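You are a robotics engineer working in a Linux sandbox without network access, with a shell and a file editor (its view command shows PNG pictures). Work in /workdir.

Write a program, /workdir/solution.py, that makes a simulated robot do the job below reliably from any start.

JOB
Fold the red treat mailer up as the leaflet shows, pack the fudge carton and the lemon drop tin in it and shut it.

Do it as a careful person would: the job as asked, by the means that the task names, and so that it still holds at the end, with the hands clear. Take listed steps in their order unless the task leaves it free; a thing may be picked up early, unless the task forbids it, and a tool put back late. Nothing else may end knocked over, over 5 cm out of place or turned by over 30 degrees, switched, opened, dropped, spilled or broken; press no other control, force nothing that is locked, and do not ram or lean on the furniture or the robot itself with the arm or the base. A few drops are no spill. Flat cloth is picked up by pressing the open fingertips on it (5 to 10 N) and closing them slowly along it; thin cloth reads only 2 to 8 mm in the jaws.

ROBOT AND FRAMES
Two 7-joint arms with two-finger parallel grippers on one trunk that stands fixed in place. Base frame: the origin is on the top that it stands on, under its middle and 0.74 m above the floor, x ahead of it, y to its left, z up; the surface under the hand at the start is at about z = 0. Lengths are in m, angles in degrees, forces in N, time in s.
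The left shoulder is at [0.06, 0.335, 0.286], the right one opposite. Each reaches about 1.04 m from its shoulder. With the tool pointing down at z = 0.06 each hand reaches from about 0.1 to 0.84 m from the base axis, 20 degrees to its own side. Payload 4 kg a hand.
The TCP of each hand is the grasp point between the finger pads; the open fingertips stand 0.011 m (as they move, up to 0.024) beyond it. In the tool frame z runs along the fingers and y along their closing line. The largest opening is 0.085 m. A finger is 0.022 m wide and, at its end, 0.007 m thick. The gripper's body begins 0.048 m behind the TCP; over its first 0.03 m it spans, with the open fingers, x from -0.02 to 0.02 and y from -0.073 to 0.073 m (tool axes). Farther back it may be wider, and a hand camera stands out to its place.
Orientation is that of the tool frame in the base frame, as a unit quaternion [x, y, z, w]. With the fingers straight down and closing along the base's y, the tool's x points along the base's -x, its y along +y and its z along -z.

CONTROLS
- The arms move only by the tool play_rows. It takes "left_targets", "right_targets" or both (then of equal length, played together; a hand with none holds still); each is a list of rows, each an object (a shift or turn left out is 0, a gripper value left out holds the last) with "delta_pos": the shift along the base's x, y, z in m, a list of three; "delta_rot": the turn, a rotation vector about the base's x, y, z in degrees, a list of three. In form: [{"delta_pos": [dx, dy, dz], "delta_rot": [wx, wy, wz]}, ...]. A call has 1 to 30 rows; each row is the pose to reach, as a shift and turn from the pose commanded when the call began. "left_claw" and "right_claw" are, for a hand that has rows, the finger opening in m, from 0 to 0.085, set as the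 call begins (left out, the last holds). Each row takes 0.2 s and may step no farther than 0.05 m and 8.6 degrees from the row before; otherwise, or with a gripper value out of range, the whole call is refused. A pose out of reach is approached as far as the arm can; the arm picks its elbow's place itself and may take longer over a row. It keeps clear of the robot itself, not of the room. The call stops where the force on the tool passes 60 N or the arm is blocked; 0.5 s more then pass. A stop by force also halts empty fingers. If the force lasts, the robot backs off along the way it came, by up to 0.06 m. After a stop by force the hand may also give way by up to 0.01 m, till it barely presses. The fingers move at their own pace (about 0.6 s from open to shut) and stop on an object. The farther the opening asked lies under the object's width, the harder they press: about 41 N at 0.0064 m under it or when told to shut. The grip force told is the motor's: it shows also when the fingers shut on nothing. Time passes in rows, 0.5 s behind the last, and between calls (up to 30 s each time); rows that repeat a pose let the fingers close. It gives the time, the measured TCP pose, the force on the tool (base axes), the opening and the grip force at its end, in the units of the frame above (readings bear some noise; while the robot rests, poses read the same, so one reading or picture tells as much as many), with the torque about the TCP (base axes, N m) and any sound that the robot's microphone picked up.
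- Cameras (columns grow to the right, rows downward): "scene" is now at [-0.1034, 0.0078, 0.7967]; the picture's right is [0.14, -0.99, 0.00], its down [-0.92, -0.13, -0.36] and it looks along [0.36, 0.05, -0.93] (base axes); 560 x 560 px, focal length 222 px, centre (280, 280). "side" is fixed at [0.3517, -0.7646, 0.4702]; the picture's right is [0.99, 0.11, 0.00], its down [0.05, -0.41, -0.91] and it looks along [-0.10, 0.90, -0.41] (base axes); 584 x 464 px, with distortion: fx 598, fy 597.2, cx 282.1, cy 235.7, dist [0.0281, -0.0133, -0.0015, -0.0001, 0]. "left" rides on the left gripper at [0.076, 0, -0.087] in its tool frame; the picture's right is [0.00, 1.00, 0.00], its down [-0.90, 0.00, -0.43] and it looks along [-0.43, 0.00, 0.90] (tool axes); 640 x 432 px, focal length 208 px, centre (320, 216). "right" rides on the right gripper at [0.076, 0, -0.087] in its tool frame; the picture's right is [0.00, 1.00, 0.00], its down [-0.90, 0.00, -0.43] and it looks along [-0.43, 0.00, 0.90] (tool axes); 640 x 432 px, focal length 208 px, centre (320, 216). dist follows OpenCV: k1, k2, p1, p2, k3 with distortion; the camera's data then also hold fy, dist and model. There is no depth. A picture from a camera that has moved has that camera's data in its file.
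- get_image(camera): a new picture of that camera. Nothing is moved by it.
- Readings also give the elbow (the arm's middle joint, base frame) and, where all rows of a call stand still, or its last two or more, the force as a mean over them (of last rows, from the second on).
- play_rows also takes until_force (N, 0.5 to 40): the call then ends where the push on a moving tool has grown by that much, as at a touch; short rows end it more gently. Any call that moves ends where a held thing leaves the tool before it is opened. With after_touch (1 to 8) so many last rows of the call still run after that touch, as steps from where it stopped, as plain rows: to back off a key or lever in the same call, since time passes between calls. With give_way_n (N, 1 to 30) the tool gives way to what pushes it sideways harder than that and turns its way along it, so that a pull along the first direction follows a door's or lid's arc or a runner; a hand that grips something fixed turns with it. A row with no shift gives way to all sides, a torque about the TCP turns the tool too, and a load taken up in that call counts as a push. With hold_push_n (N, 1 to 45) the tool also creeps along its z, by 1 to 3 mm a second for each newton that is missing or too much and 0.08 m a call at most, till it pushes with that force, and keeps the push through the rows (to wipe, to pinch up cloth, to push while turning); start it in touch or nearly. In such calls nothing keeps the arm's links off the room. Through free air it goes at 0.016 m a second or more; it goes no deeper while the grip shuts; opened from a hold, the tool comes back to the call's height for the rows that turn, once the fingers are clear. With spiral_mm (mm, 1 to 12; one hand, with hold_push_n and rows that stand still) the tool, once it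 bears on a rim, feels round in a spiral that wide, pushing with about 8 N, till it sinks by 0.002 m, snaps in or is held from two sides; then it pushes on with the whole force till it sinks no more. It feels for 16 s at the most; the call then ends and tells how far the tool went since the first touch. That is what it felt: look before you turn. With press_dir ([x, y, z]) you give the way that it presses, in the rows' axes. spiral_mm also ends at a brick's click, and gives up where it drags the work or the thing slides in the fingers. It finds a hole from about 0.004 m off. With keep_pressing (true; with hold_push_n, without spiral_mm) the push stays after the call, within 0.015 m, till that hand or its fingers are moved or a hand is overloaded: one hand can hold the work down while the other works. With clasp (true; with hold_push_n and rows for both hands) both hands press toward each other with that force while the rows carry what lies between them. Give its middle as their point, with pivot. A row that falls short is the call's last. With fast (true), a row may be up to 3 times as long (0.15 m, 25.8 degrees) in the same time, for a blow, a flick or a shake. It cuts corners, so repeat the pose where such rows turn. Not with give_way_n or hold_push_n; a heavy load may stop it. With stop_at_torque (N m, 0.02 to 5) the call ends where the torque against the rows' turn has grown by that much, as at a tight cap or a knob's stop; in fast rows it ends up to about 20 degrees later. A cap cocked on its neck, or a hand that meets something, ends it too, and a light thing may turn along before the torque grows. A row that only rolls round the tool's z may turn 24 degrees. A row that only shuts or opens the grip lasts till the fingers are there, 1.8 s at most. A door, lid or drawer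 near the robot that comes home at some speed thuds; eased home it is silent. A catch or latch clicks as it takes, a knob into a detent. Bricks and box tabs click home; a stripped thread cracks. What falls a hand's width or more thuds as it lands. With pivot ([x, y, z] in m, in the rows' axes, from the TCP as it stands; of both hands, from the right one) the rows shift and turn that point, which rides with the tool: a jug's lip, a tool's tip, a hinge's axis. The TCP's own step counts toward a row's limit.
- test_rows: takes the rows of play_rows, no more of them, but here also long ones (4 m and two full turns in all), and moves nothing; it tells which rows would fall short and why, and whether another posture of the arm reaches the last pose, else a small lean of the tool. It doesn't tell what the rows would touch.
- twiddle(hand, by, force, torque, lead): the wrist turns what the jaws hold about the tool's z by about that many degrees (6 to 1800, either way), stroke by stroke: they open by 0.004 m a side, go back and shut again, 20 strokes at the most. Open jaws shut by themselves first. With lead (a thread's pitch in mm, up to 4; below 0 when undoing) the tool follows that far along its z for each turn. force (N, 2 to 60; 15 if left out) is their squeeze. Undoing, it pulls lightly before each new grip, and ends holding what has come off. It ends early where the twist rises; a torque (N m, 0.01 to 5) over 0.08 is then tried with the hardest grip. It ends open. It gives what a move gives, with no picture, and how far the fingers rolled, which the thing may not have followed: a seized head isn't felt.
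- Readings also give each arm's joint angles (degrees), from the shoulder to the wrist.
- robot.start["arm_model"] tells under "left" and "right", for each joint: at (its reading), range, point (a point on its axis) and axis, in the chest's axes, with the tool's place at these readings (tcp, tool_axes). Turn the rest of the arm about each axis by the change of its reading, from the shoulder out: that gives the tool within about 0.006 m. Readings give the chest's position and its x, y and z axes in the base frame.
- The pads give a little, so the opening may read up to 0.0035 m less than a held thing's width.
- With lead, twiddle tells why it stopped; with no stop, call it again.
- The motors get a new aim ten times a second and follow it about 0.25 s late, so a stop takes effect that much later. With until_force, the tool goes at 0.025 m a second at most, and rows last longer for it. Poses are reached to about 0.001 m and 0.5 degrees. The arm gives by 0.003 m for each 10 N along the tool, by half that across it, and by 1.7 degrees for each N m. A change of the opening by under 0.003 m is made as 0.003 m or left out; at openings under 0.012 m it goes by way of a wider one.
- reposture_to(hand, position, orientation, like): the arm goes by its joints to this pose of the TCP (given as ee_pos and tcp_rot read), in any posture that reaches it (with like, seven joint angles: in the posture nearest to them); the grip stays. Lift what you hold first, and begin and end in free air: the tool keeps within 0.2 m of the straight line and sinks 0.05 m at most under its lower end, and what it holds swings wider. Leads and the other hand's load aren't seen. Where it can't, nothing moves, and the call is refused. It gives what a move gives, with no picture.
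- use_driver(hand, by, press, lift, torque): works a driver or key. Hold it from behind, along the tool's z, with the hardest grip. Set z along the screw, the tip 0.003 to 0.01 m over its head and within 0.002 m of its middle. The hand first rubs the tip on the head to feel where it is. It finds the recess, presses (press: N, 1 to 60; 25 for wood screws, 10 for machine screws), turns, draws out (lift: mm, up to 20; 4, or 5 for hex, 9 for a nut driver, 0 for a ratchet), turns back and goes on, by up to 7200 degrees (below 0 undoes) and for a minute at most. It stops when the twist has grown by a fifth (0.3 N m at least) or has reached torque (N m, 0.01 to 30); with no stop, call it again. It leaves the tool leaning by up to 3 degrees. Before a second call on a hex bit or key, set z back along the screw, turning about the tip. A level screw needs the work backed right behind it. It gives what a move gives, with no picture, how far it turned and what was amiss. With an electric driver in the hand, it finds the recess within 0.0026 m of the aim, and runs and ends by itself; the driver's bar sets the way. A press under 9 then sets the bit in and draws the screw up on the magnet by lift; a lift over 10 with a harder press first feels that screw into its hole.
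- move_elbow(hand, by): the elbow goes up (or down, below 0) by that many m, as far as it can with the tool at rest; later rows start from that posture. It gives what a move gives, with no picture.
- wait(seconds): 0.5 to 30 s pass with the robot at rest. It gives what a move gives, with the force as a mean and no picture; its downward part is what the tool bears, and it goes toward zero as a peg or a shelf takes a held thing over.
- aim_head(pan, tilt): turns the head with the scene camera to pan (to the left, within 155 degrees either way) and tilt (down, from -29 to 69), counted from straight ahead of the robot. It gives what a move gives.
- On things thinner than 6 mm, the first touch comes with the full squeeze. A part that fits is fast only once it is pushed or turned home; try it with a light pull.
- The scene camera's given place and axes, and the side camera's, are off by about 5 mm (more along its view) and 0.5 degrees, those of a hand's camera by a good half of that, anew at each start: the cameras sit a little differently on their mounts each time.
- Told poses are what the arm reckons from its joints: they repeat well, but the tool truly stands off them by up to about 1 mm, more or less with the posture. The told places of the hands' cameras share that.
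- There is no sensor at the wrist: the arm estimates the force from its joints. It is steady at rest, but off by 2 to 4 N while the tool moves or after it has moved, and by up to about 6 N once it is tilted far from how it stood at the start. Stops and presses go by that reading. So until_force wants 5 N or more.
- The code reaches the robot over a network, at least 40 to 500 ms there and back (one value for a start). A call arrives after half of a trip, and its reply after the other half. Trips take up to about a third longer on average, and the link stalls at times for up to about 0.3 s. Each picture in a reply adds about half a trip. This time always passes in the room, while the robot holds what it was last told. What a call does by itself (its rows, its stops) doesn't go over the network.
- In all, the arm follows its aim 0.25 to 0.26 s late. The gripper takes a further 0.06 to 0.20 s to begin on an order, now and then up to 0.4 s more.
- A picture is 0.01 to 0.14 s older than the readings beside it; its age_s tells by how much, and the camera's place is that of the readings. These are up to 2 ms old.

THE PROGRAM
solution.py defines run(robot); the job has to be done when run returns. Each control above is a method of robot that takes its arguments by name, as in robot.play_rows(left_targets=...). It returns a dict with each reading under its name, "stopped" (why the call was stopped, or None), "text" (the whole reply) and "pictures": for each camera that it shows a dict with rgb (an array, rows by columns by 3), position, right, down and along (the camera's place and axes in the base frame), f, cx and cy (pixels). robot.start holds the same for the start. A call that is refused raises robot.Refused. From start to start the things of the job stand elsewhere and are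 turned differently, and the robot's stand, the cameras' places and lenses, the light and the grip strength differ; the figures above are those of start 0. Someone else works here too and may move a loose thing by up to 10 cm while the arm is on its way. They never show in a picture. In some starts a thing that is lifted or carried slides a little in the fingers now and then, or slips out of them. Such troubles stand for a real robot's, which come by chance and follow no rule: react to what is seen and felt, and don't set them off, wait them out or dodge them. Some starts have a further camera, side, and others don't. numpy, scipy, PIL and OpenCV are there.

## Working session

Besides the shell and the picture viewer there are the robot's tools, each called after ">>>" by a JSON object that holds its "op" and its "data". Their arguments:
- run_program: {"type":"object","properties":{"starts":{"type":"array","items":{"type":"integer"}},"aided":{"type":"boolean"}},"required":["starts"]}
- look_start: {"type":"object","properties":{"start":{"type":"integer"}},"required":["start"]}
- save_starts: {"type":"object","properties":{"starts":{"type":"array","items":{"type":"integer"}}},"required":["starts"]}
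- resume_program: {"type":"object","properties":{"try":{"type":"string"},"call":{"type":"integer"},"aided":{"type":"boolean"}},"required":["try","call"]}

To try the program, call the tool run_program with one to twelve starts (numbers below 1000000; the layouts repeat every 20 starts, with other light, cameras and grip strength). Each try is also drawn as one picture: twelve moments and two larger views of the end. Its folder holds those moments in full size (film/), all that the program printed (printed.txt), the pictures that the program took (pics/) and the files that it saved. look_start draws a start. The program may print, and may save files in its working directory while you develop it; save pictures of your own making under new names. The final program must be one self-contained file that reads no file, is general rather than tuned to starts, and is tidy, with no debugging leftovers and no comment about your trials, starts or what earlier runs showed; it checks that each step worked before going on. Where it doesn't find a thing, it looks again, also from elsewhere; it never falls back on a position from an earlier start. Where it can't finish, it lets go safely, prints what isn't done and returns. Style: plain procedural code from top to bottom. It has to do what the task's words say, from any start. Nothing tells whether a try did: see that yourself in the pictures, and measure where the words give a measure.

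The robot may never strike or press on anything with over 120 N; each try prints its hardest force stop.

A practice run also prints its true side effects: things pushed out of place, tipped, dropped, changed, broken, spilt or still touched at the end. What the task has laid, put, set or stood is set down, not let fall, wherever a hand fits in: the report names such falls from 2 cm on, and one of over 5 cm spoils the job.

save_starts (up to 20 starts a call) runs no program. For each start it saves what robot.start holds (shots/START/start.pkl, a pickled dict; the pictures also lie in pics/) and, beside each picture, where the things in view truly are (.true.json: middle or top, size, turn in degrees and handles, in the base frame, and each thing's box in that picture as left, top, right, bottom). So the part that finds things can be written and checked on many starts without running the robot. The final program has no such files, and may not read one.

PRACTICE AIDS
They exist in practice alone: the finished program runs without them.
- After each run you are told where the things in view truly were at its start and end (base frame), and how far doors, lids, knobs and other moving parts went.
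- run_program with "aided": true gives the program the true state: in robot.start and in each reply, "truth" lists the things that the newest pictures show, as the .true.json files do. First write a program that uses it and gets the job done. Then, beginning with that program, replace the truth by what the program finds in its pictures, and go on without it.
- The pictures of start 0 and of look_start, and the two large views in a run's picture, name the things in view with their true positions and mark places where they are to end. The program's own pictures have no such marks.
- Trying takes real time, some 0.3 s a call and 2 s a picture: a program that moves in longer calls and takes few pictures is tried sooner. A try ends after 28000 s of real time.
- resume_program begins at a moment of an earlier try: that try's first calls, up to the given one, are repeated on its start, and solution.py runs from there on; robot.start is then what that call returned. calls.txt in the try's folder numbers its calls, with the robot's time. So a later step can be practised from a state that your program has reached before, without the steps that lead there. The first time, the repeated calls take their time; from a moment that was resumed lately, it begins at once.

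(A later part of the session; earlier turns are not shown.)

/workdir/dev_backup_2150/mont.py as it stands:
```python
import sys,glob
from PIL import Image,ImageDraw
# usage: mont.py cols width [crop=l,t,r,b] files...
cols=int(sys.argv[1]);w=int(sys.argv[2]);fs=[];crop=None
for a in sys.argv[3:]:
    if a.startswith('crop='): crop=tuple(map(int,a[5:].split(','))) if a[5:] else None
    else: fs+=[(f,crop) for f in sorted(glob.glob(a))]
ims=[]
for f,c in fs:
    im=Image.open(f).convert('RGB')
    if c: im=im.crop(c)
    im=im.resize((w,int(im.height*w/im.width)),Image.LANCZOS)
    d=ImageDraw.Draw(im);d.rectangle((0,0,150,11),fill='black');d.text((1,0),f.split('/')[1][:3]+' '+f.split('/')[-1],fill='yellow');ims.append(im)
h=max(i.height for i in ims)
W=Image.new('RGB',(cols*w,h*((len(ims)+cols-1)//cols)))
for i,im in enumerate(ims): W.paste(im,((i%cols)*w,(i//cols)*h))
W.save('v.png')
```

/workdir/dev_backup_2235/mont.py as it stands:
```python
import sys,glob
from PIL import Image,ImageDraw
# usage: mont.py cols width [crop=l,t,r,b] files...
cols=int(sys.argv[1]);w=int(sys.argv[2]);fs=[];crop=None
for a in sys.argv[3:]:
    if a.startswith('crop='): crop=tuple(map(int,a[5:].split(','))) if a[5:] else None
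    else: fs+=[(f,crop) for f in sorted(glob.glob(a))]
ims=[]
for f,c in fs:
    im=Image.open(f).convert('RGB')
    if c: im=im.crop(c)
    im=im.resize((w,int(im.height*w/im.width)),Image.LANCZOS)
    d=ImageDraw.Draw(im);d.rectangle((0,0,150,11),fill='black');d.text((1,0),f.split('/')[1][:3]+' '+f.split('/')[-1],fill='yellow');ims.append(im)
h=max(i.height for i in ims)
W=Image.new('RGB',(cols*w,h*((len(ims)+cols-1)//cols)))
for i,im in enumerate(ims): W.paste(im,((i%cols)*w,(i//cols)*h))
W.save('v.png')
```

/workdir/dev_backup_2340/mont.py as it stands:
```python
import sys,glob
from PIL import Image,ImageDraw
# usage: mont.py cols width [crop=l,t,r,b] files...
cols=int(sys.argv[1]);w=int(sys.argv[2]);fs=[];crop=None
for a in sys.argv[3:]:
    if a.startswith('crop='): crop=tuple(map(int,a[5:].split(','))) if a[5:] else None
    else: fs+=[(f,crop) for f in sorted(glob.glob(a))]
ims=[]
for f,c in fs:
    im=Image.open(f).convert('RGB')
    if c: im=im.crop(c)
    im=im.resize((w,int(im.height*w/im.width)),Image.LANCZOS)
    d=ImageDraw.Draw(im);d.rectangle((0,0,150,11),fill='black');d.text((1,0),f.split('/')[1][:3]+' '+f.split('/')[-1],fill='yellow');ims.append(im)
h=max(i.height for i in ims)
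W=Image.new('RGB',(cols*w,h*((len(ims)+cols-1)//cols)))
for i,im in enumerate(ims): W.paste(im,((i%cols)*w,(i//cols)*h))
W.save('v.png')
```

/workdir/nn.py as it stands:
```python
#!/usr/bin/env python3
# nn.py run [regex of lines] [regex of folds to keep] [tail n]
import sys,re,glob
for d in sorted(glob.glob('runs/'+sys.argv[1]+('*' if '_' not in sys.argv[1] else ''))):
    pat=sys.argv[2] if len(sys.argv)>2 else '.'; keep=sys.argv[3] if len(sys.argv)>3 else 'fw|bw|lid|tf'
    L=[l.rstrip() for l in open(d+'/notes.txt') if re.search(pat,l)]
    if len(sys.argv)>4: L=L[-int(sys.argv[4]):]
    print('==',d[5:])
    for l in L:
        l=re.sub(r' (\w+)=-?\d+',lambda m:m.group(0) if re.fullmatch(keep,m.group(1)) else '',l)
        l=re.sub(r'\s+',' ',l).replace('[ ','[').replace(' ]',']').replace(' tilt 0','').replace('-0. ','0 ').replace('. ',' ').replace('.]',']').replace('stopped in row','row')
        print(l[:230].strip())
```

```bash
cd /workdir && python3 nn.py 070 'half|down|pressed|click' 'ow|wt|iw' 60 | cut -c1-150; ls runs/070_start38/pics | tail -n +150 | grep png | tr '\n' ' '; sed -n 220,240p runs/070_start38/calls.txt | cut -c1-200
```

```text
== 070_start0
424 #234 half 30.4 L d[-0.2 0.8 0.2] z61.0 F[0 1 0]
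432 #240 down 9.2 L d[0.1 1.3 8.9] z43.4 F[-5 4 18] 0
439 #245 pressed L d[-0.1 -1.7 10.4] z86.1 F[-3 2 23] 1
468 #265 half 30.9 R d[0.2 -0.4 0.2] z61.0 F[-1 -1 2]
476 #271 down 9.2 R d[0.5 -1 7.9] z42.4 F[-4 -4 16] 1
483 #276 pressed R d[-0.1 0.8 10.7] z85.9 F[-5 -1 23] 2
== 070_start13
354 #220 half 29.3 L d[0.1 0.2 0.3] z61.1 F[-1 -1 1]
363 #227 down 9.5 L d[0.1 0.5 7.4] z41.9 F[-2 5 15] 0
369 #232 pressed L d[0.3 -2 11.4] z86.3 F[-3 2 22] 1
392 #252 half 30.4 R d[0.4 0 0.7] z61.5 F[0 -1 3]
400 #258 down 9.1 R d[0.5 -0.6 9.2] z43.7 F[-4 -4 21] 1
406 #263 pressed R d[0 1.9 11.5] z86.4 F[-3 -2 23] 2
== 070_start22
393 #235 half 27.3 L d[0 0.3 0.9] z61.7 F[0 0 3]
402 #241 down 9.7 L d[0.4 1.4 7.2] z41.7 F[-3 5 20] 1
408 #246 pressed L d[0.6 -1.2 11] z86.3 F[-6 3 25] 1
434 #266 half 27.7 R d[0.1 -0.4 0.8] z61.6 F[1 -2 2]
447 #275 down 9.4 R d[-0.1 0 8.3] z42.8 F[-4 -2 18] 1
453 #280 pressed R d[0.6 1.5 11] z86.1 F[-3 0 23] 2
== 070_start38
402 #261 half 29.7 L d[-0.4 0.3 0.6] z61.4 F[0 0 2]
409 #267 down 9.2 L d[-0.5 1.4 7.7] z42.2 F[-4 7 17] 0
415 #272 pressed L d[-0.1 -1.2 10.4] z85.4 F[-4 2 23] 0
431 #287 half 30.8 L d[-0.2 0.4 0.2] z61.0 F[-1 2 2]
439 #294 down 9.2 L d[0 1.1 8.1] z42.6 F[-4 5 17] 0
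445 #299 pressed L d[0.2 -0.2 10.9] z85.6 F[-5 2 24] 0
461 #314 half 28.8 L d[0.1 0.8 0.6] z61.4 F[0 3 1]
470 #321 down 9.2 L d[0 1.6 8.1] z42.6 F[-3 6 17] 0
476 #326 pressed L d[0.3 -1.2 10.9] z86.7 F[-5 2 24] 0
478 #332 GIVEUP the tab of a side wall does not click home | off 4.4 -1.0 -0.3
== 070_start5
418 #235 half 29.2 L d[0 0 0.3] z61.1 F[0 1 3]
427 #241 down 9.2 L d[0.1 1 8.3] z42.8 F[-6 3 18] 0
434 #246 pressed L d[0.4 -1.6 11.5] z86.2 F[-6 4 25] 1
462 #266 half 28.3 R d[0.3 -0.3 0.4] z61.2 F[1 0 1]
472 #273 down 9.2 R d[0.1 -1 8.8] z43.3 F[-4 -2 20] 1
479 #278 pressed R d[0.1 1.3 11.5] z86.2 F[-4 0 23] 2
== 070_start9
497 #237 half 29.2 L d[0.2 0 0.2] z61.0 F[2 -2 3]
509 #244 down 9.2 L d[0.3 0.2 8.8] z43.3 F[-4 3 19] 0
515 #248 pressed L d[0.3 -0.8 10.3] z88.7 F[-6 2 23] 0
538 #263 half 29.9 L d[0 0.4 0.3] z61.1 F[3 -2 2]
548 #269 down 9.2 L d[0.3 0 7.8] z42.3 F[-4 0 17] 0
556 #274 pressed L d[-0.3 -2 10.9] z86.3 F[-6 -1 24] 1
590 #294 half 30.4 R d[0.5 -0.5 0.6] z61.4 F[1 -1 1]
602 #301 down 9.2 R d[0.1 -0.4 8] z42.5 F[-2 -4 18] 1
610 #306 pressed R d[0.7 1.6 11.8] z86.2 F[-3 -1 27] 2
210_left.png 211_right.png 212_scene.png 213_left.png 214_scene.png 215_left.png 216_right.png 223_scene.png 224_left.png 225_right.png 236_scene.png 237_left.png 238_right.png 246_scene.png 247_left.png 248_right.png 259_scene.png 260_left.png 261_right.png 263_scene.png 264_left.png 265_right.png 276_scene.png 277_left.png 278_right.png 303_scene.png 304_left.png 305_right.png 331_scene.png 332_left.png 333_right.png 359_scene.png 360_left.png 361_right.png 362_scene.png 220 343.4 s play_rows
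221 343.5 s get_image
222 343.6 s get_image
223 343.7 s get_image
224 345.1 s play_rows
225 348.8 s play_rows
226 350.0 s play_rows
227 351.2 s play_rows
228 352.7 s play_rows
229 356.3 s play_rows
230 357.4 s play_rows
231 363.4 s play_rows
232 365.8 s play_rows
233 365.8 s get_image
234 365.9 s get_image
235 366.0 s get_image
236 367.3 s play_rows
237 367.4 s get_image
238 367.4 s get_image
239 367.5 s get_image
240 368.9 s play_rows
```

```bash
cd /workdir && cat dev/p2_see.py && sed -n 1,110p dev/p3_items.py
```

```text
# ---------------------------------------------------------------- the shapes of the things
# The mailer's frame has its origin in the middle of the floor panel, x along the long side and y toward the lid.

def rim(corners):
    """Points all round an outline, 8 mm apart at the most."""
    corners = np.array(corners, float)
    return np.vstack([np.linspace(a, b, int(np.linalg.norm(b - a) / 8) + 1, endpoint=False)
                      for a, b in zip(corners, np.roll(corners, -1, 0))])


def rectangle(x0, x1, y0, y1):
    return rim([(x0, y0), (x1, y0), (x1, y1), (x0, y1)])


EAR = rim([(90, 54), (133, 54), (137, 58), (137, 91), (114, 105.5), (90, 107)])
WING = rim([(82, 112), (92, 113.5), (103, 119), (116, 132), (131, 154), (131, 185), (82, 202)])
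TUCK = rim([(-77, 209.1), (77, 209.1), (77, 245), (71, 256), (60, 261), (-60, 261), (-71, 256), (-77, 245)])
INNER = rim([(158, -48.5), (213.8, -45.5), (213.8, 45.5), (158, 48.5)])
# Each panel: the one it hangs on, its outline in the flat blank, and its crease's distance and direction.
PANELS = {"floor": (None, rectangle(-93.3, 93.3, -51.4, 51.4), 0.0, 0),
          "front": ("floor", rectangle(-90, 90, -109.4, -51.4), 51.4, -90),
          "back": ("floor", rectangle(-90, 90, 51.4, 109.4), 51.4, 90),
          "lid": ("back", rectangle(-82, 82, 109.4, 209.1), 109.4, 90),
          "tuck": ("lid", TUCK, 209.1, 90)}
MARKS = {1: "+", -1: "-"}
PANELS.update({name + mark: (parent.replace("*", mark), outline * (end, 1), crease, 90 - 90 * end)
               for end, mark in MARKS.items() for name, parent, outline, crease in (
                   ("front ear", "front", EAR * (1, -1), 90.0), ("back ear", "back", EAR, 90.0),
                   ("wing", "lid", WING, 82.0), ("outer", "floor", rectangle(93.3, 151.3, -53, 53), 93.3),
                   ("top", "outer*", rectangle(151.3, 158, -49, 49), 151.3), ("inner", "top*", INNER, 158.0))})
CIRCLE = unit(np.arange(0, 360, 10)).T
CARTON = rectangle(-47.5, 47.5, -21, 21)
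# Each item's outline and the heights of the faces that show; the ring is the line printed on the tin's lid.
ITEMS = {"carton": (CARTON, (0, 18)), "tin": (25.5 * CIRCLE, (0, 17)), "ring": (18.8 * CIRCLE, (17,)),
         "packed carton": (CARTON, (CARD, CARD + 18)), "packed tin": (25.5 * CIRCLE, (CARD + 17,))}
# Mixes of red, green and blue in which each thing stands out from the table, or from the box's shaded floor.
TINTS = {"mailer": (1.0, -1.3, 0.0), "carton": (-0.78, 0.0, 1.0), "tin": (0.0, 1.0, -2.0), "ring": (0.7, 0.7, 0.0),
         "packed carton": (-1.5, 0.0, 4.0), "packed tin": (-0.8, 2.0, -1.0)}


def sheets(thing, pose, folds):
    """The thing at this pose as flat outlines in the base frame, each with its normal."""
    spin, shift = Rotation.from_euler("z", pose[2], degrees=True).as_matrix(), np.r_[pose[:2], CARD / 2]
    if thing in ITEMS:
        outline, heights = ITEMS[thing]
        return [(outline @ spin.T[:2] + shift + (0, 0, z - CARD), spin[:, 2]) for z in heights]
    frames = {None: (spin, shift)}
    for name, (parent, outline, crease, way) in PANELS.items():
        spin, shift = frames[parent]
        hinge = np.r_[crease * unit(way), 0.0]
        folded = spin @ cv2.Rodrigues(np.r_[unit(way - 90), 0.0] * np.radians(folds.get(name, 0.0)))[0]
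        frames[name] = folded, shift + (spin - folded) @ hinge
    return [(panel[1] @ frames[name][0].T[:2] + frames[name][1], frames[name][0][:, 2])
            for name, panel in PANELS.items()]


# ---------------------------------------------------------------- seeing

def as_view(camera, picture):
    return {"camera": camera, "rgb": picture["rgb"].astype(np.float32), "place": 1000 * np.array(picture["position"]),
            "axes": np.array([picture["right"], picture["down"], picture["along"]]), "f": picture["f"],
            "centre": np.array([picture["cx"], picture["cy"]]) - 0.5}


def look(*cameras):
    return [as_view(camera, state["robot"].get_image(camera=camera)["pictures"][camera]) for camera in cameras]


def project(view, points):
    """Pixels of base frame points, allowing for how the camera really sits on its mount."""
    mount = state["mounts"][view["camera"]]
    local = (points - view["place"]) @ view["axes"].T
    local = local + mount[:3] + np.cross(np.radians(mount[3:]), local)
    return view["centre"] + view["f"] * local[..., :2] / np.maximum(local[..., 2:], 10.0)


def sample(image, pixels, outside=0.0):
    return cv2.remap(image, pixels.astype(np.float32), None, cv2.INTER_LINEAR, borderValue=outside)


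def faces(view, shape):
    """The outlines of a shape's faces that are turned toward the camera."""
    return [points + CARD / 2 * normal * np.sign(normal @ (view["place"] - points[0])) for points, normal in shape]


def silhouette(size, outlines):
    mask = np.zeros(size, np.uint8)
    for outline in outlines:
        cv2.fillPoly(mask, [np.round(16 * outline).astype(np.int32)], 1, shift=4)
    return mask


def colour_map(thing, view):
    """From 0 to 1, how much each pixel has the thing's colour."""
    return np.clip(view["rgb"] @ np.float32(TINTS[thing]) / (view["rgb"].max(2) + 20) / 0.3, 0, 1)


def search(thing, views, around, reach, turns, folds):
    """The pose within reach (x, y) of 'around' where the thing's silhouette best covers its colour, and how well."""
    step, points = 2.5, np.vstack([points for points, normal in sheets(thing, (0, 0, 0), folds)])
    level, half = points[:, 2].mean(), int(np.linalg.norm(points * (1, 1, 0.5), axis=1).max() / step) + 12
    xs, ys = (middle + step * np.arange(-half - int(far / step), half + int(far / step) + 1)
              for middle, far in zip(around, reach))
    grid = np.dstack([*np.meshgrid(xs, ys), np.full((len(ys), len(xs)), level)])
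    seen, best = [sample(colour_map(thing, view), project(view, grid)) for view in views], (around, -1.0)
    for yaw in around[2] + np.array(turns):
        shape, scores = sheets(thing, (*around[:2], yaw), folds), 0.0
        for view, image in zip(views, seen):
            eye = view["place"]
            flat = [eye[:2] + (face - eye)[:, :2] * (level - eye[2]) / np.minimum(face[:, 2:] - eye[2], -1)
                    for face in faces(view, shape)]
            inside = silhouette((2 * half + 1,) * 2, [(outline - around[:2]) / step + half for outline in flat])
            border = cv2.dilate(inside, np.ones((11, 11))) - inside
            pattern = np.float32(inside / max(inside.sum(), 1) - 2 * border / max(border.sum(), 1))
            scores = scores + np.maximum(cv2.matchTemplate(image, pattern, cv2.TM_CCORR), 0)
        _, score, _, (column, row) = cv2.minMaxLoc(scores)
        if score > best[1]:
            best = np.array([xs[column + half], ys[row + half], yaw]), score
    return best


def edges(thing, view, shape, reach):
    """For the points of a shape's silhouette: which they are, their normals, and where the picture has an edge."""
    outlines = [project(view, points) for points in faces(view, shape)]
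    mask = silhouette(view["rgb"].shape[:2], outlines)
    pixels = np.vstack(outlines)
    normals = np.vstack([turned(np.roll(outline, -1, 0) - np.roll(outline, 1, 0), -90)
                         * np.sign(cv2.contourArea(np.float32(outline), True)) for outline in outlines])
    normals /= np.linalg.norm(normals, axis=1, keepdims=True) + 1e-9
    within, beyond = sample(mask, pixels[:, None] + normals[:, None] * [[-1.5], [2.0]]).T
    offsets = np.arange(-reach - 1, reach + 1.1, 0.5)
    profiles = sample(view["rgb"] @ np.float32(TINTS[thing]), pixels[:, None] + normals[:, None] * offsets[:, None],
                      np.nan)
    chosen = np.flatnonzero((within > beyond) & np.isfinite(profiles).all(1))
    drops = profiles[chosen, :-4] - profiles[chosen, 4:]
    peak = drops.argmax(1)
    weights = np.maximum(drops - 0.7 * drops.max(1, keepdims=True), 1e-6) * (
        np.abs(np.arange(drops.shape[1]) - peak[:, None]) <= 3)
    offset = weights @ offsets[2:-2] / weights.sum(1)
    sharp = (drops.max(1) > 30) & (np.abs(offsets[2:-2][peak]) < reach)
    found = chosen[sharp]
    return found, normals[found], (pixels[found] * normals[found]).sum(1) + offset[sharp], len(chosen)


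def fit(thing, views, pose, folds, loose=(), calibrate=False):
    """Refine a pose, the 'loose' folds and, if asked, the cameras' mounts until the edges match the pictures.

    Gives the pose, the folds and, for each view, the share of the silhouette that lies on an edge.
    """
    cameras = sorted({view["camera"] for view in views}) if calibrate else []
    start = np.r_[pose, [folds.get(name, 0.0) for name in loose], np.zeros(6 * len(cameras))]
    spread = np.r_[30, 30, 15, [10] * len(loose), [1, 1, 1, 0.1, 0.1, 0.1] * len(cameras)]

    def shape_for(values):
        state["mounts"].update(zip(cameras, values[3 + len(loose):].reshape(-1, 6)))
        return sheets(thing, values, {**folds, **dict(zip(loose, values[3:]))})

    def misses(values):
        shape = shape_for(values)
        return [(project(view, np.vstack(faces(view, shape))[found]) * normals).sum(1) - aims
                for view, (found, normals, aims, _) in zip(views, traced)]
    values = start
    for reach in (5, 3, 2.5, 2.5) if thing in ITEMS else (12, 8, 5, 3, 2.5, 2.5):
        shape = shape_for(values)
        traced = [edges(thing, view, shape, reach) for view in views]
        miss = np.concatenate(misses(values))
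        slopes = np.array([np.concatenate(misses(values + 0.01 * step)) - miss for step in np.diag(spread)]).T / 0.01
        change = np.zeros(len(values))
        for scale in (reach, reach / 2, reach / 4, reach / 4):
            weighted = slopes.T / (1 + ((miss + slopes @ change) / scale) ** 2) ** 2
            change = -np.linalg.solve(weighted @ slopes + np.eye(len(values)), weighted @ miss + (values - start) / spread)
        values = values + change * spread
    shares = [np.sum(np.abs(miss) < 1.2) / max(trace[3], 25) for miss, trace in zip(misses(values), traced)]
    return values[:3], {**folds, **dict(zip(loose, values[3:]))}, np.array(shares)


# ---------------------------------------------------------------- finding the things

TABLE_MIDDLE, TABLE_REACH = np.array([340.0, 0.0, 0.0]), (310, 500)
TURNS = {"mailer": range(0, 360, 6), "carton": range(0, 180, 9), "tin": (0,)}
WIDTHS = {"carton": 42.0, "tin": 51.0}


def lookout(hand, turn=0.0):
    """A pose from which the hand's camera overlooks the work."""
    side = 1 if hand == "left" else -1
    return np.array([365.0 - 35.0 * unit(turn)[0], side * 150.0, 250.0, -side * turn, 0.0, 0.0])


def holds_card(hand):
    return 1 < opening(hand) < 12 and state["reading"][hand + "_grasp_force"] > 5


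def survey():
    """Find the flat blank, and from several views of it how the cameras really sit on their mounts."""
    state["reading"] = state["robot"].aim_head(pan=0, tilt=68)
    for hand in HANDS:
        set_elbow(hand, 275, lookout(hand, 180))
    views = look(*HANDS)
    for turn in (0, 150, 0):
        fly({hand: [lookout(hand, turn)] for hand in HANDS}, jaws=dict.fromkeys(HANDS, 85))
        views = look("scene", *HANDS) + views[:2]
        guess, _ = search("mailer", views[:3], TABLE_MIDDLE, TABLE_REACH, TURNS["mailer"], {})
        state["box"], _, shares = fit("mailer", views, guess, {}, calibrate=True)
        note("survey", 100 * shares)
        if np.sort(shares)[1] > 0.65 and turn == 0:
            return views[0]
        views = views[1:]
    raise GiveUp("the flat mailer is not to be seen")


def locate(*loose):
    """Measure the mailer's pose and the folds named; gives how far it lies from where it was thought to be."""
    expected, folds = state["box"], state["folds"]
    for attempt in range(3):
        views = look("scene", *HANDS)
        turns = TURNS["mailer"] if attempt else range(-36, 37, 6)
        found, _ = search("mailer", views[:1], expected, (130, 130), turns, folds)
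        pose, bent, shares = max((fit("mailer", views, start, folds, loose) for start in (expected, found)),
                                 key=lambda result: result[2].sum() + result[2][0])
        note_located(pose, bent, loose, shares)
        if shares.max() > 0.5 or shares.sum() > 0.9:
            pose[2] = expected[2] + wrap(pose[2] - expected[2])
            state.update(box=pose, folds=bent)
            return np.hypot(*(pose - expected)[:2]) + 2 * abs(pose[2] - expected[2])
        fly({hand: [raised(state["pose"][hand], 0 if holds_card(hand) else 70)] for hand in HANDS})
    raise GiveUp("the mailer is not to be seen")


def measure_fold(name, views=None, angles=range(0, 100, 5)):
    """Note and give the angle of a fold at which the mailer's silhouette takes in the most red and the least else."""
    shapes = [sheets("mailer", state["box"], {**state["folds"], name: angle}) for angle in angles]
    scores = np.zeros(len(shapes))
    for view in views or look("scene", *HANDS):
        size = np.linalg.norm(view["place"] - np.r_[state["box"][:2], 0]) / view["f"]
        red = ((colour_map("mailer", view) > 0.8) - 0.5) * size ** 2
        scores += [np.sum(red * silhouette(red.shape, [project(view, face) for face in faces(view, shape)]))
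                   for shape in shapes]
    state["folds"][name] = angles[scores.argmax()]
    note_fold(name, scores)
    return state["folds"][name]


def find_items(names, hands=HANDS):
    """From above, note where the items lie; the hands look from elsewhere if one of them is not to be seen."""
    for turn, out in ((0, 1.0), (-70, 1.6), (80, 1.2)):
        fly({hand: over(hand, lookout(hand, turn) * (1, out, 1, 1, 1, 1), 250) for hand in hands})
        views = look("scene", *HANDS)
        found = {name: search(name, views, TABLE_MIDDLE, TABLE_REACH, TURNS[name], {}) for name in names}
        state["items"].update({name: place for name, (place, score) in found.items() if score > 0.45})
        note("items", *(x for n, (p, s) in found.items() for x in (n, 100 * s, item_error(n, p))))
        names = [name for name, (place, score) in found.items() if score <= 0.45]
        if not names:
            return
    raise GiveUp("the %s is not to be seen" % names[0])


def item_near(view, name, around, reach=115):
    """An item's exact place in a hand's view, or None if it is not there."""
    place, score = search(name, [view], around, (reach, reach), TURNS[name.split()[-1]], {})
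    exact, _, shares = fit("ring" if name == "tin" else name, [view], place, {})
    note("near", name, 100 * score, 100 * shares, item_error(name, place), item_error(name, exact))
    return None if score < 0.3 else exact if shares[0] > 0.35 else place


def seen_from_box(place):
    """A place on the table in the mailer's frame."""
    return np.r_[turned((place - state["box"])[:2], -state["box"][2]), place[2] - state["box"][2]]


def hemmed_in(name):
    """Whether an item lies so near the standing box that a hand cannot get at it."""
    return bool(state["folds"]) and (np.abs(seen_from_box(state["items"][name])[:2]) < (170, 130)).all()


def bare_share(view, side):
    """How much of the table beside the work, on that side of the robot, is bare."""
    def hues(points):
        colours = sample(view["rgb"], project(view, np.c_[points, np.zeros(len(points))])[None])[0] + 1
        return colours[:, 1:] / colours[:, :1]
    table = np.median(hues(state["box"][:2] + turned(245 * CIRCLE + (0, 39), state["box"][2])), axis=0)
    lane = hues(np.array([(x, side * y) for x in range(300, 490, 10) for y in range(270, 360, 10)], float))
    return np.mean((np.abs(lane - table).max(1) < 0.15)[lane[:, 0] > 0.45].tolist() + [True])
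```

```bash
cd /workdir && R=runs/070_start38/pics; python3 dev/mont.py 3 520 crop=160,130,400,370 $R/236_scene.png $R/246_scene.png $R/276_scene.png crop= $R/237_left.png $R/247_left.png $R/277_left.png $R/238_right.png $R/248_right.png $R/278_right.png; cat t3.py; cat rs.py; cat mk.sh
```

```text
from t import *
k=int(sys.argv[1]);L=layout(k);L['curl']=False
R=stage('''
ELB[0]=1;ONLY[0]="%s"
real=note
def note(w,*v,**k):
    if %d or w in("FOLD","in box") or "GIVE" in w: real(w,*v)
for hand in HANDS: set_elbow(hand,275,lookout(hand,0))
find_items(WIDTHS)
side=1 if %d in (2,4,18) else -1
if %d==18: state["shift"]=np.array([30.,60,0])
park_items(side);place_blank()
fold_front_wall();fold_back_wall();turn_box();fold_all_ears();fold_sides();pack_items(side);fold_wings(side);shut_lid(side);real("END")'''%("^(fw|bw|lid|tf)$",len(sys.argv)>2,k,k),**L)
#!/usr/bin/env python3
# rs.py run call -> python line that restores box/folds/items/mounts as of the last look before that call
import json,sys,numpy as np
L=[json.loads(l) for l in open('runs/%s/looks.jsonl'%sys.argv[1])];n=int(sys.argv[2])
l=([l for l in L if l['n']>n] or L[-1:])[0] if len(sys.argv)>3 else [l for l in L if l['n']<=n][-1]
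r=lambda v:np.round(v,2).tolist()
print("recall(%r, box=np.array(%r), folds=%r, items={%s})"%({c:r(m) for c,m in l['mounts'].items()},r(l['box']),{k:r(v) for k,v in l['folds'].items()},", ".join("%r: np.array(%r)"%(k,r(v)) for k,v in l['items'].items())))
#!/bin/bash
# usage: mk.sh            -> solution.py (dev build, whole job)
#        mk.sh 'body'     -> solution.py with that body as run()
cd /workdir; (cat dev/p[0-9]_*.py dev/dbg.py; [ -n "$1" ] && python3 - "$1" <<'P'
import sys,textwrap
print("\ndef run(robot):\n    begin(robot)\n    try:\n"+textwrap.indent(sys.argv[1],' '*8)+"\n    except GiveUp as e:\n        LOOK['GIVEUP']=('side','scene'); note('GIVEUP', str(e)); print('GIVEUP', e)")
P
) > solution.py; python3 -m py_compile solution.py
```

View /workdir/v.png

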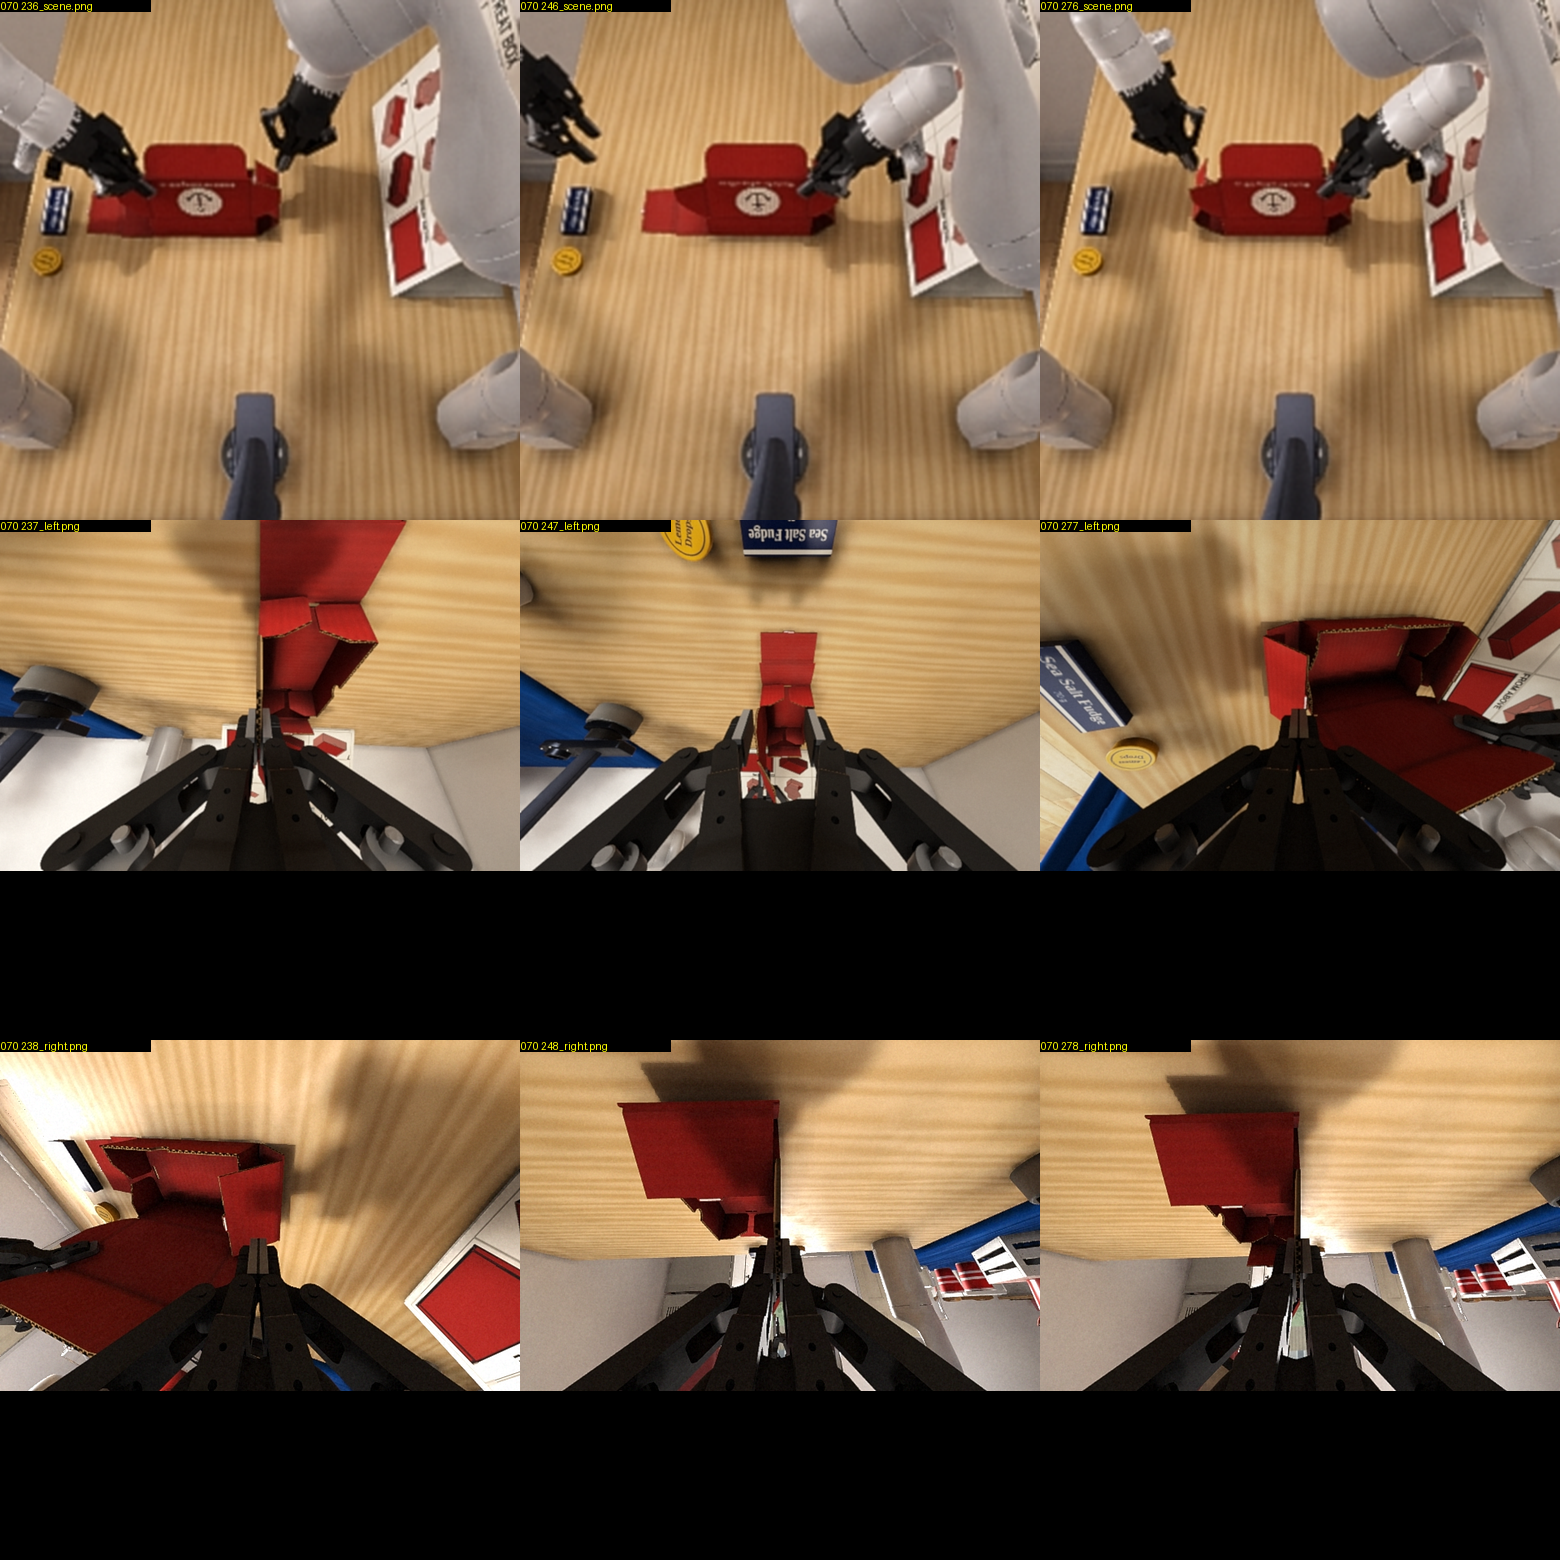

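```bash
cd /workdir && cat t.py t4.py && sed -n 1,201p dev/mock.py | cut -c1-260 | head -120
```

```text
# mock harness glue (do not overwrite; scratch scripts go to x.py)
import sys,json,glob; sys.path.insert(0,'dev')
from sim import *
def layout(k):
    T={}
    for f in glob.glob(f'shots/{k}/**/*.true.json',recursive=True):
        for t in json.load(open(f))['things']: T[t['name']]=t
    p=lambda n:(1000*T[n]['centre'][0],1000*T[n]['centre'][1],T[n]['yaw'])
    return dict(box=p('red treat mailer'),items=(p('fudge carton'),p('lemon drop tin')[:2]))
from t import *
k=int(sys.argv[1]);L=layout(k);L['curl']=False
H='ELB[0]=1;ONLY[0]="^(fw|bw|lid|tf)$";side=%d\n'%(1 if k in(2,4,18) else -1)
if sys.argv[2]=='a':
  R=stage(H+'''
real=note
def note(w,*v,**k):
    if "GIVE" in w: real(w,*v)
for hand in HANDS: set_elbow(hand,275,lookout(hand,0))
find_items(WIDTHS)
if %d==18: state["shift"]=np.array([30.,60,0])
park_items(side);place_blank()
fold_front_wall();fold_back_wall();turn_box();fold_all_ears();fold_sides();real("END")'''%k,save='s%d'%k,**L)
else: R=stage(H+sys.argv[2],load='s%d'%k,**L)
"""Local stand-in: floating grippers + hinged card. Same call API as the robot (no arms, no pictures)."""
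import numpy as np, mujoco, cv2
from scipy.spatial.transform import Rotation as Ro
from PIL import Image
HT=1.55;LEAF=[623,0,-90]
def mir(P): return [(-x,y) for x,y in P]
def rect(x0,x1,y0,y1): return [(x0,y0),(x1,y0),(x1,y1),(x0,y1)]
EAR=[(90,54),(133,54),(137,58),(137,91),(114,105.5),(90,107)]
WING=[(82,112),(92,113.5),(103,119),(116,132),(131,154),(131,185),(82,202)]
PAN={'floor':(None,rect(-93.3,93.3,-51.4,51.4),None,None,0),
 'fw':('floor',rect(-90,90,-109.4,-51.4),(0,-51.4),(-1,0),180),
 'bw':('floor',rect(-90,90,51.4,109.4),(0,51.4),(1,0),180),
 'lid':('bw',rect(-82,82,109.4,209.1),(0,109.4),(1,0),164),
 'tf':('lid',[(-77,209.1),(77,209.1),(77,245),(71,256),(60,261),(-60,261),(-71,256),(-77,245)],(0,209.1),(1,0),154)}
for n,s in (('r',1),('l',-1)):
    f=(lambda P:P) if s>0 else mir
    PAN[n+'be']=('bw',f(EAR),(90*s,0),(0,-s),53)
    PAN[n+'fe']=('fw',f([(x,-y) for x,y in EAR]),(90*s,0),(0,-s),53)
    PAN[n+'lw']=('lid',f(WING),(82*s,0),(0,-s),90)
    PAN[n+'ow']=('floor',f(rect(93.3,151.3,-53,53)),(93.3*s,0),(0,-s),103)
    PAN[n+'wt']=(n+'ow',f(rect(151.3,158,-49,49)),(151.3*s,0),(0,-s),98)
    PAN[n+'iw']=(n+'wt',f([(158,-48.5),(213.8,-45.5),(213.8,45.5),(158,48.5)]),(158*s,0),(0,-s),97)
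def v(*a): return ' '.join('%g'%(x/1000) for x in a)
def xml(box,items,mu):
    leaf='size=".21 .002 .164" pos="%s" quat="%g %g %g %g"'%(v(*LEAF[:2],133),*np.roll(Ro.from_euler('xz',[-36,LEAF[2]],degrees=True).as_quat(),1))
    A='';
    def body(n):
        nonlocal A
        par,P,h,ax,L=PAN[n]
        A+=f'<mesh name="{n}" vertex="{" ".join(v(x,y,z) for x,y in P for z in (-HT,HT))}"/>'
        s=f'<body name="{n}"'+(f' pos="{v(box[0],box[1],HT)}" euler="0 0 {box[2]}"><freejoint name="box"/>' if par is None else f'><joint name="{n}" pos="{v(*h,0)}" axis="{ax[0]} {ax[1]} 0" range="-10 178" stiffness="{.22*L/180}" damping="{.012*L/180}" frictio
        (x0,y0),(x1,y1)=np.min(P,0),np.max(P,0)
        shape=f'type="box" pos="{v((x0+x1)/2,(y0+y1)/2,0)}" size="{v((x1-x0)/2,(y1-y0)/2,HT)}"' if len(P)==4 and 'iw' not in n else f'type="mesh" mesh="{n}"'
        s+=f'<geom name="{n}" {shape} density="150" friction="{mu}" rgba=".8 .15 .12 1"/>'
        if n[1:]=='iw': s+=f'<geom name="{n}tab" type="box" pos="{v(215.3*(1 if n[0]=="r" else -1),0,0)}" size="{v(1.5,10,HT*.8)}" mass="1e-5" rgba="1 1 1 1" contype="0" conaffinity="6"/>'
        if n=='floor': s+=f'<geom name="floorin" type="box" size="{v(85.2,12,HT)}" mass="1e-5" contype="0" conaffinity="0" rgba=".8 .15 .12 1"/>'
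        return s+''.join(body(c) for c in PAN if PAN[c][0]==n)+'</body>'
    B=body('floor');ACT='';EQ='';EX=''
    for n in 'rl': EX+=f'<exclude body1="{n}ow" body2="{n}iw"/><exclude body1="floor" body2="{n}iw"/><pair geom1="floorin" geom2="{n}iwtab" friction="{mu} {mu}" solref=".004 1"/>'
    for h,bit in (('left',2),('right',4)):
        c=f'contype="{bit}" conaffinity="{7-bit}" rgba=".2 .2 .2 1" mass="0.01"'
        def bx(n,x0,x1,y0,y1,h0,h1,e=''): return f'<geom name="{h}_{n}" type="box" pos="{v((x0+x1)/2,(y0+y1)/2,-(h0+h1)/2)}" size="{v(abs(x1-x0)/2,abs(y1-y0)/2,abs(h1-h0)/2)}" {c} {e}/>'
        def hull(n,P,x):
            nonlocal A
            A+=f'<mesh name="{h}_{n}" vertex="{" ".join(v(xx,y,-hh) for y,hh in P for xx in (-x,x))}"/>'
            return f'<geom name="{h}_{n}" type="mesh" mesh="{h}_{n}" {c} friction="0.6"/>'
        B+=f'<body name="{h}_t" mocap="true"><site name="{h}_t"/></body><body name="{h}" gravcomp="1"><joint type="free" name="{h}" damping="0"/><inertial pos="0 0 0" mass="0.5" diaginertia=".004 .004 .004"/><site name="{h}"/>'
        B+=hull('palm',[(-19,49),(19,49),(39,80),(37,100),(-37,100),(-39,80)],12)+f'<geom name="{h}_cyl" type="cylinder" pos="0 0 -.2" size=".038 .1" {c}/>'
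        B+=bx('back',-56,-30,-16,16,85,121)+bx('cam',63,98,-15,15,84,113)+bx('stalk',37,70,-8,8,102,122)+bx('vis',37,76,-46,46,135,166)+f'<geom name="{h}_wrist" type="sphere" pos="0 0 -.309" size=".065" {c}/>'
        for k,s in (('a',1),('b',-1)):
            m=lambda P:[(s*y,hh) for y,hh in P]
            LIM='solimplimit=".95 .99 .001" solreflimit=".005 1"'
            B+=f'<body name="{h}{k}d" gravcomp="1"><joint name="{h}{k}3" pos="{v(0,s*30.6,-83.5)}" axis="{s} 0 0" armature="5e-3" damping=".3"/>'+hull('drv'+k,m([(30,78),(60,82),(60,93),(30,89)]),7)
            B+=f'<body name="{h}{k}c" gravcomp="1"><joint name="{h}{k}4" pos="{v(0,s*62.1,-87.2)}" axis="{s} 0 0" range="-90 0" armature="1e-3" {LIM}/>'+hull('coup'+k,m([(63,37),(73,37),(68,92),(56,92),(54,80)]),17)+'</body></body>'
            B+=f'<body gravcomp="1"><joint name="{h}{k}1" pos="{v(0,s*13.2,-77.5)}" axis="{s} 0 0" armature="1e-3" range="-17 50" stiffness=".025" springref="150" damping=".002"/>'+hull('link'+k,m([(46,29),(55,36),(17,82),(9,74)]),19)
            B+=f'<body name="{h}{k}f" gravcomp="1"><joint name="{h}{k}2" pos="{v(0,s*50.2,-33.5)}" axis="{s} 0 0" armature="1e-3" range="-55 50"/>'+bx('pad'+k,-11,11,s*42.7,s*49.7,-11,26.5,'friction="1.0" priority="1" solref="0.004 1" solimp=".95 .99 .001"')+h
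            EQ+=f'<connect body1="{h}{k}f" body2="{h}{k}c" anchor="{v(0,s*68.2,-40)}" solref=".005 1" solimp=".95 .99 .001"/>'
        EQ+=f'<joint joint1="{h}b3" joint2="{h}a3" polycoef="0 1 0 0 0" solref=".004 1" solimp=".99 .999 .001"/>'
        EX+=''.join(f'<exclude body1="{h}{k}f" body2="{h}{k}c"/>' for k in 'ab')
        B+='</body>'
        for i,kp in enumerate((5000,5000,3300,34,34,34)):
            ACT+=f'<position site="{h}" refsite="{h}_t" gear="{" ".join("1" if j==i else "0" for j in range(6))}" kp="{kp}"/>'
        ACT+=f'<position joint="{h}a3" kp="60" forcerange="-4 4"/>'
    (cx,cy,ca),(tx,ty)=items
    B+=f'<body name="carton" pos="{v(cx,cy,9)}" euler="0 0 {ca}"><freejoint/><geom name="carton" type="box" size="{v(47.5,21,9)}" mass=".06" friction="{mu}" rgba=".1 .1 .6 1"/></body><body name="tin" pos="{v(tx,ty,8.5)}"><freejoint/><geom name="tin" type="cyli
    for n in 'rl': EQ+=f'<connect name="{n}tab" body1="{n}iw" body2="floor" anchor="0 0 0" active="false" solref=".01 1"/>'
    return f'<mujoco><option timestep="0.002" integrator="implicitfast" cone="elliptic" impratio="10" noslip_iterations="4"><flag multiccd="enable"/></option><default><geom solref=".006 1" solimp=".95 .99 .001"/></default><asset>{A}</asset><worldbody><geom nam
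import pickle
ST=pickle.load(open('shots/0/start.pkl','rb'));AM=ST['arm_model']
def fk(h,q):
    M=AM[h];R=np.eye(3);t=np.array(ST['chest position']);P=[];A=[]
    for a,z,p,ax in zip(q,M['at'],np.array(M['point']),np.array(M['axis'])):
        w=R@p+t;P.append(w);A.append(R@ax);R=R@cv2.Rodrigues(ax*np.radians(a-z))[0];t=w-R@p
    return R@M['tcp']+t,R@np.array(M['tool_axes']).T,np.array(P),np.array(A)
def ik(h,q,p,Rg,n=3):
    for _ in range(n):
        t,R,P,A=fk(h,q);e=np.r_[p-t,cv2.Rodrigues(Rg.as_matrix()@R.T)[0].ravel()];J=np.r_[np.cross(A,t-P).T,A.T]
        q=q+np.degrees(J.T@np.linalg.solve(J@J.T+1e-5*np.eye(6),e))
    return q
class Refused(Exception): pass
class Robot:
    Refused=Refused
    def __init__(s,box=(285,-105,0),items=((200,-360,0),(400,-360)),mu=0.45,keep=0.58,iso=1.0,curl=True):
        s.m=m=mujoco.MjModel.from_xml_string(xml(box,items,mu)); s.d=d=mujoco.MjData(m)
        if not curl:
            for h in ('left','right'):
                for k in 'ab': m.joint(h+k+'4').range[0]=-.002
        s.J=[n for n in PAN if n!='floor']; s.qa=np.array([m.joint(n).qposadr[0] for n in s.J]); s.mx=np.zeros(len(s.J)); s.keep=keep; s.iso=iso
        s.elb=dict.fromkeys(AM,(999,-999,999));s.cmd={};s.w={};s.wc={};s.log=[];s.touch={};s.frames=[]
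        s.q={h:np.array(ST[h+'_joint angles']) for h in AM}
        for h in ('left','right'):
            s.cmd[h]=(np.array(ST[h+'_ee_pos']),Ro.from_quat([0,1,0,0])); a=m.joint(h).qposadr[0]; d.qpos[a:a+7]=[*ST[h+'_ee_pos'],0,0,1,0]; s.w[h]=s.wc[h]=.085
            a=m.joint(h).dofadr[0]; m.dof_damping[a:a+6]=[90,90,90,.7,.7,.7]
        s.aim=dict(s.cmd); s.tick(10); s.start=s.read()
    def save(s): return dict(arm=dict(s.q),q=s.d.qpos.copy(),t=s.d.time,sp=s.m.qpos_spring.copy(),mx=s.mx.copy(),cmd=dict(s.cmd),w=dict(s.w),eq=s.d.eq_active.copy(),ed=s.m.eq_data.copy())
    def load(s,z):
        s.q=dict(z['arm']);s.d.qpos[:]=z['q'];s.d.time=z['t'];s.m.qpos_spring[:]=z['sp'];s.mx=z['mx'].copy();s.cmd=dict(z['cmd']);s.aim=dict(s.cmd);s.w=dict(z['w']);s.wc=dict(s.w);s.d.eq_active[:]=z['eq'];s.m.eq_data[:]=z['ed'];s.tick(1);s.start=s.read()
    def ang(s): return dict(zip(s.J,np.degrees(s.d.qpos[s.qa])))
    def tick(s,n=1):
        m,d=s.m,s.d
        for _ in range(n):
            for i,h in enumerate(('left','right')):
                d.mocap_pos[i]=s.aim[h][0]; d.mocap_quat[i]=np.roll(s.aim[h][1].as_quat(),1)
                s.wc[h]+=np.clip(s.w[h]-s.wc[h],-.003,.003)
                d.ctrl[7*i+6]=np.arcsin(37/57.5)-np.arcsin((s.wc[h]*500-5.7-(2 if s.wc[h]<.001 else 0))/57.5)
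            mujoco.mj_step(m,d,10)
            q=np.degrees(d.qpos[s.qa]);q0=np.degrees(m.qpos_spring[s.qa]); s.mx=np.maximum(s.mx,q)
            e=q-q0; lim=16.5+(1-s.keep)*np.where(e>0,np.maximum(q,s.mx*s.iso),s.mx*s.iso)
            q0+=np.sign(e)*(np.maximum(abs(e)-lim,0)+np.maximum(np.minimum(abs(e),lim)-.82*lim,0)*.02/2.5); m.qpos_spring[s.qa]=np.radians(q0)
            for k,sg in (('r',1),('l',-1)):
                E=m.equality(k+'tab').id
                if not d.eq_active[E] and q[s.J.index(k+'iw')]>50:
                    b=d.body(k+'iw');f=d.body('floor');p=f.xmat.reshape(3,3).T@(b.xpos+b.xmat.reshape(3,3)@[sg*.2138,0,0]-f.xpos)
                    if abs(p[0]-sg*.0866)<.0015 and p[2]<.0036 and s.latch: m.eq_data[E][:6]=[sg*.2138,0,0,sg*.0866,0,.0031]; d.eq_active[E]=1; s.sound='a click'
            for h in s.cmd:
                for k in 'ab':
                    c=-np.degrees(d.joint(h+k+'4').qpos[0])
                    if c>3: s.touch[(h+'_'+k,'CURL')]=max(s.touch.get((h+'_'+k,'CURL'),0),c)
            for i in range(d.ncon):
                a,b=m.geom(d.contact[i].geom1).name,m.geom(d.contact[i].geom2).name
```

```bash
cd /workdir && ./mk.sh "$(python3 rs.py 070_start38 220 x)
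state['shift']=np.array([30.,60,0]); state['grips'][-1]=(CORNER,87,92,0.0,0.0)
ONLY[0]='lid|bw|fw|r'
def T(w): note(w, err(), opening('right'), T=true_now(('scene',)))
locate(); side=1; hand,holder='left','right'
way=lambda *k:[side_pose(side,*a) for a in k]
move_lid(-side,77,84,3); T('moved')
grip=state['pose'][holder]
fly({hand: over(hand, side_pose(side, 236, 13, 27, 0), 50)}, jaws={hand: 0}); T('flown')
go(holder, [tilted(grip, -side, a) for a in (3, 6, 9)], 40.0); T('tilted')
go(hand, way((208, 12, 33, 0)), 60.0); T('under')
go(holder, [tilted(grip, -side, a) for a in (6, 3, 1.5, 0.5, 0)], 40.0); T('level')
for k in ((197, 37, 33, 0), (184, 57, 32, 0), (160, 80, 32, 3), (125, 94, 32, 10), (90, 96, 28, 16),(62, 89, 20, 20)):
    go(hand, way(k), 80.0); T(str(k))
move_lid(-side, 87, 92, 3); T('lid')
for k in ((48, 72, 8, 22), (45, 54, 0, 22), (48, 42, 0, 22), (54, 31, 0, 22), (60, 26, 0, 22)):
    go(hand, way(k), 80.0); T(str(k))
look('left')
" && tail -25 solution.py | head -8
```

```text
def run(robot):
    begin(robot)
    try:
        recall({'scene': [-1.52, -0.46, 0.54, -0.0, -0.26, -0.05], 'left': [-0.39, -1.87, 2.34, 0.05, -0.18, 0.26], 'right': [-0.51, 1.74, -3.35, -0.18, 0.11, -0.02]}, box=np.array([445.0, 30.0, 90.0]), folds={'front': 87, 'front ear+': 85, 'front ear-': 85, 'tuck': 30, 'back': 87, 'back ear-': 85, 'back ear+': 85, 'lid': 5, 'top-': 56, 'inner-': 30, 'outer-': 50}, items={'carton': np.array([440.0, 362.5, 0.0]), 'tin': np.array([335.0, 360.0, 0.0])})
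        state['shift']=np.array([30.,60,0]); state['grips'][-1]=(CORNER,87,92,0.0,0.0)
        ONLY[0]='lid|bw|fw|r'
        def T(w): note(w, err(), opening('right'), T=true_now(('scene',)))
```

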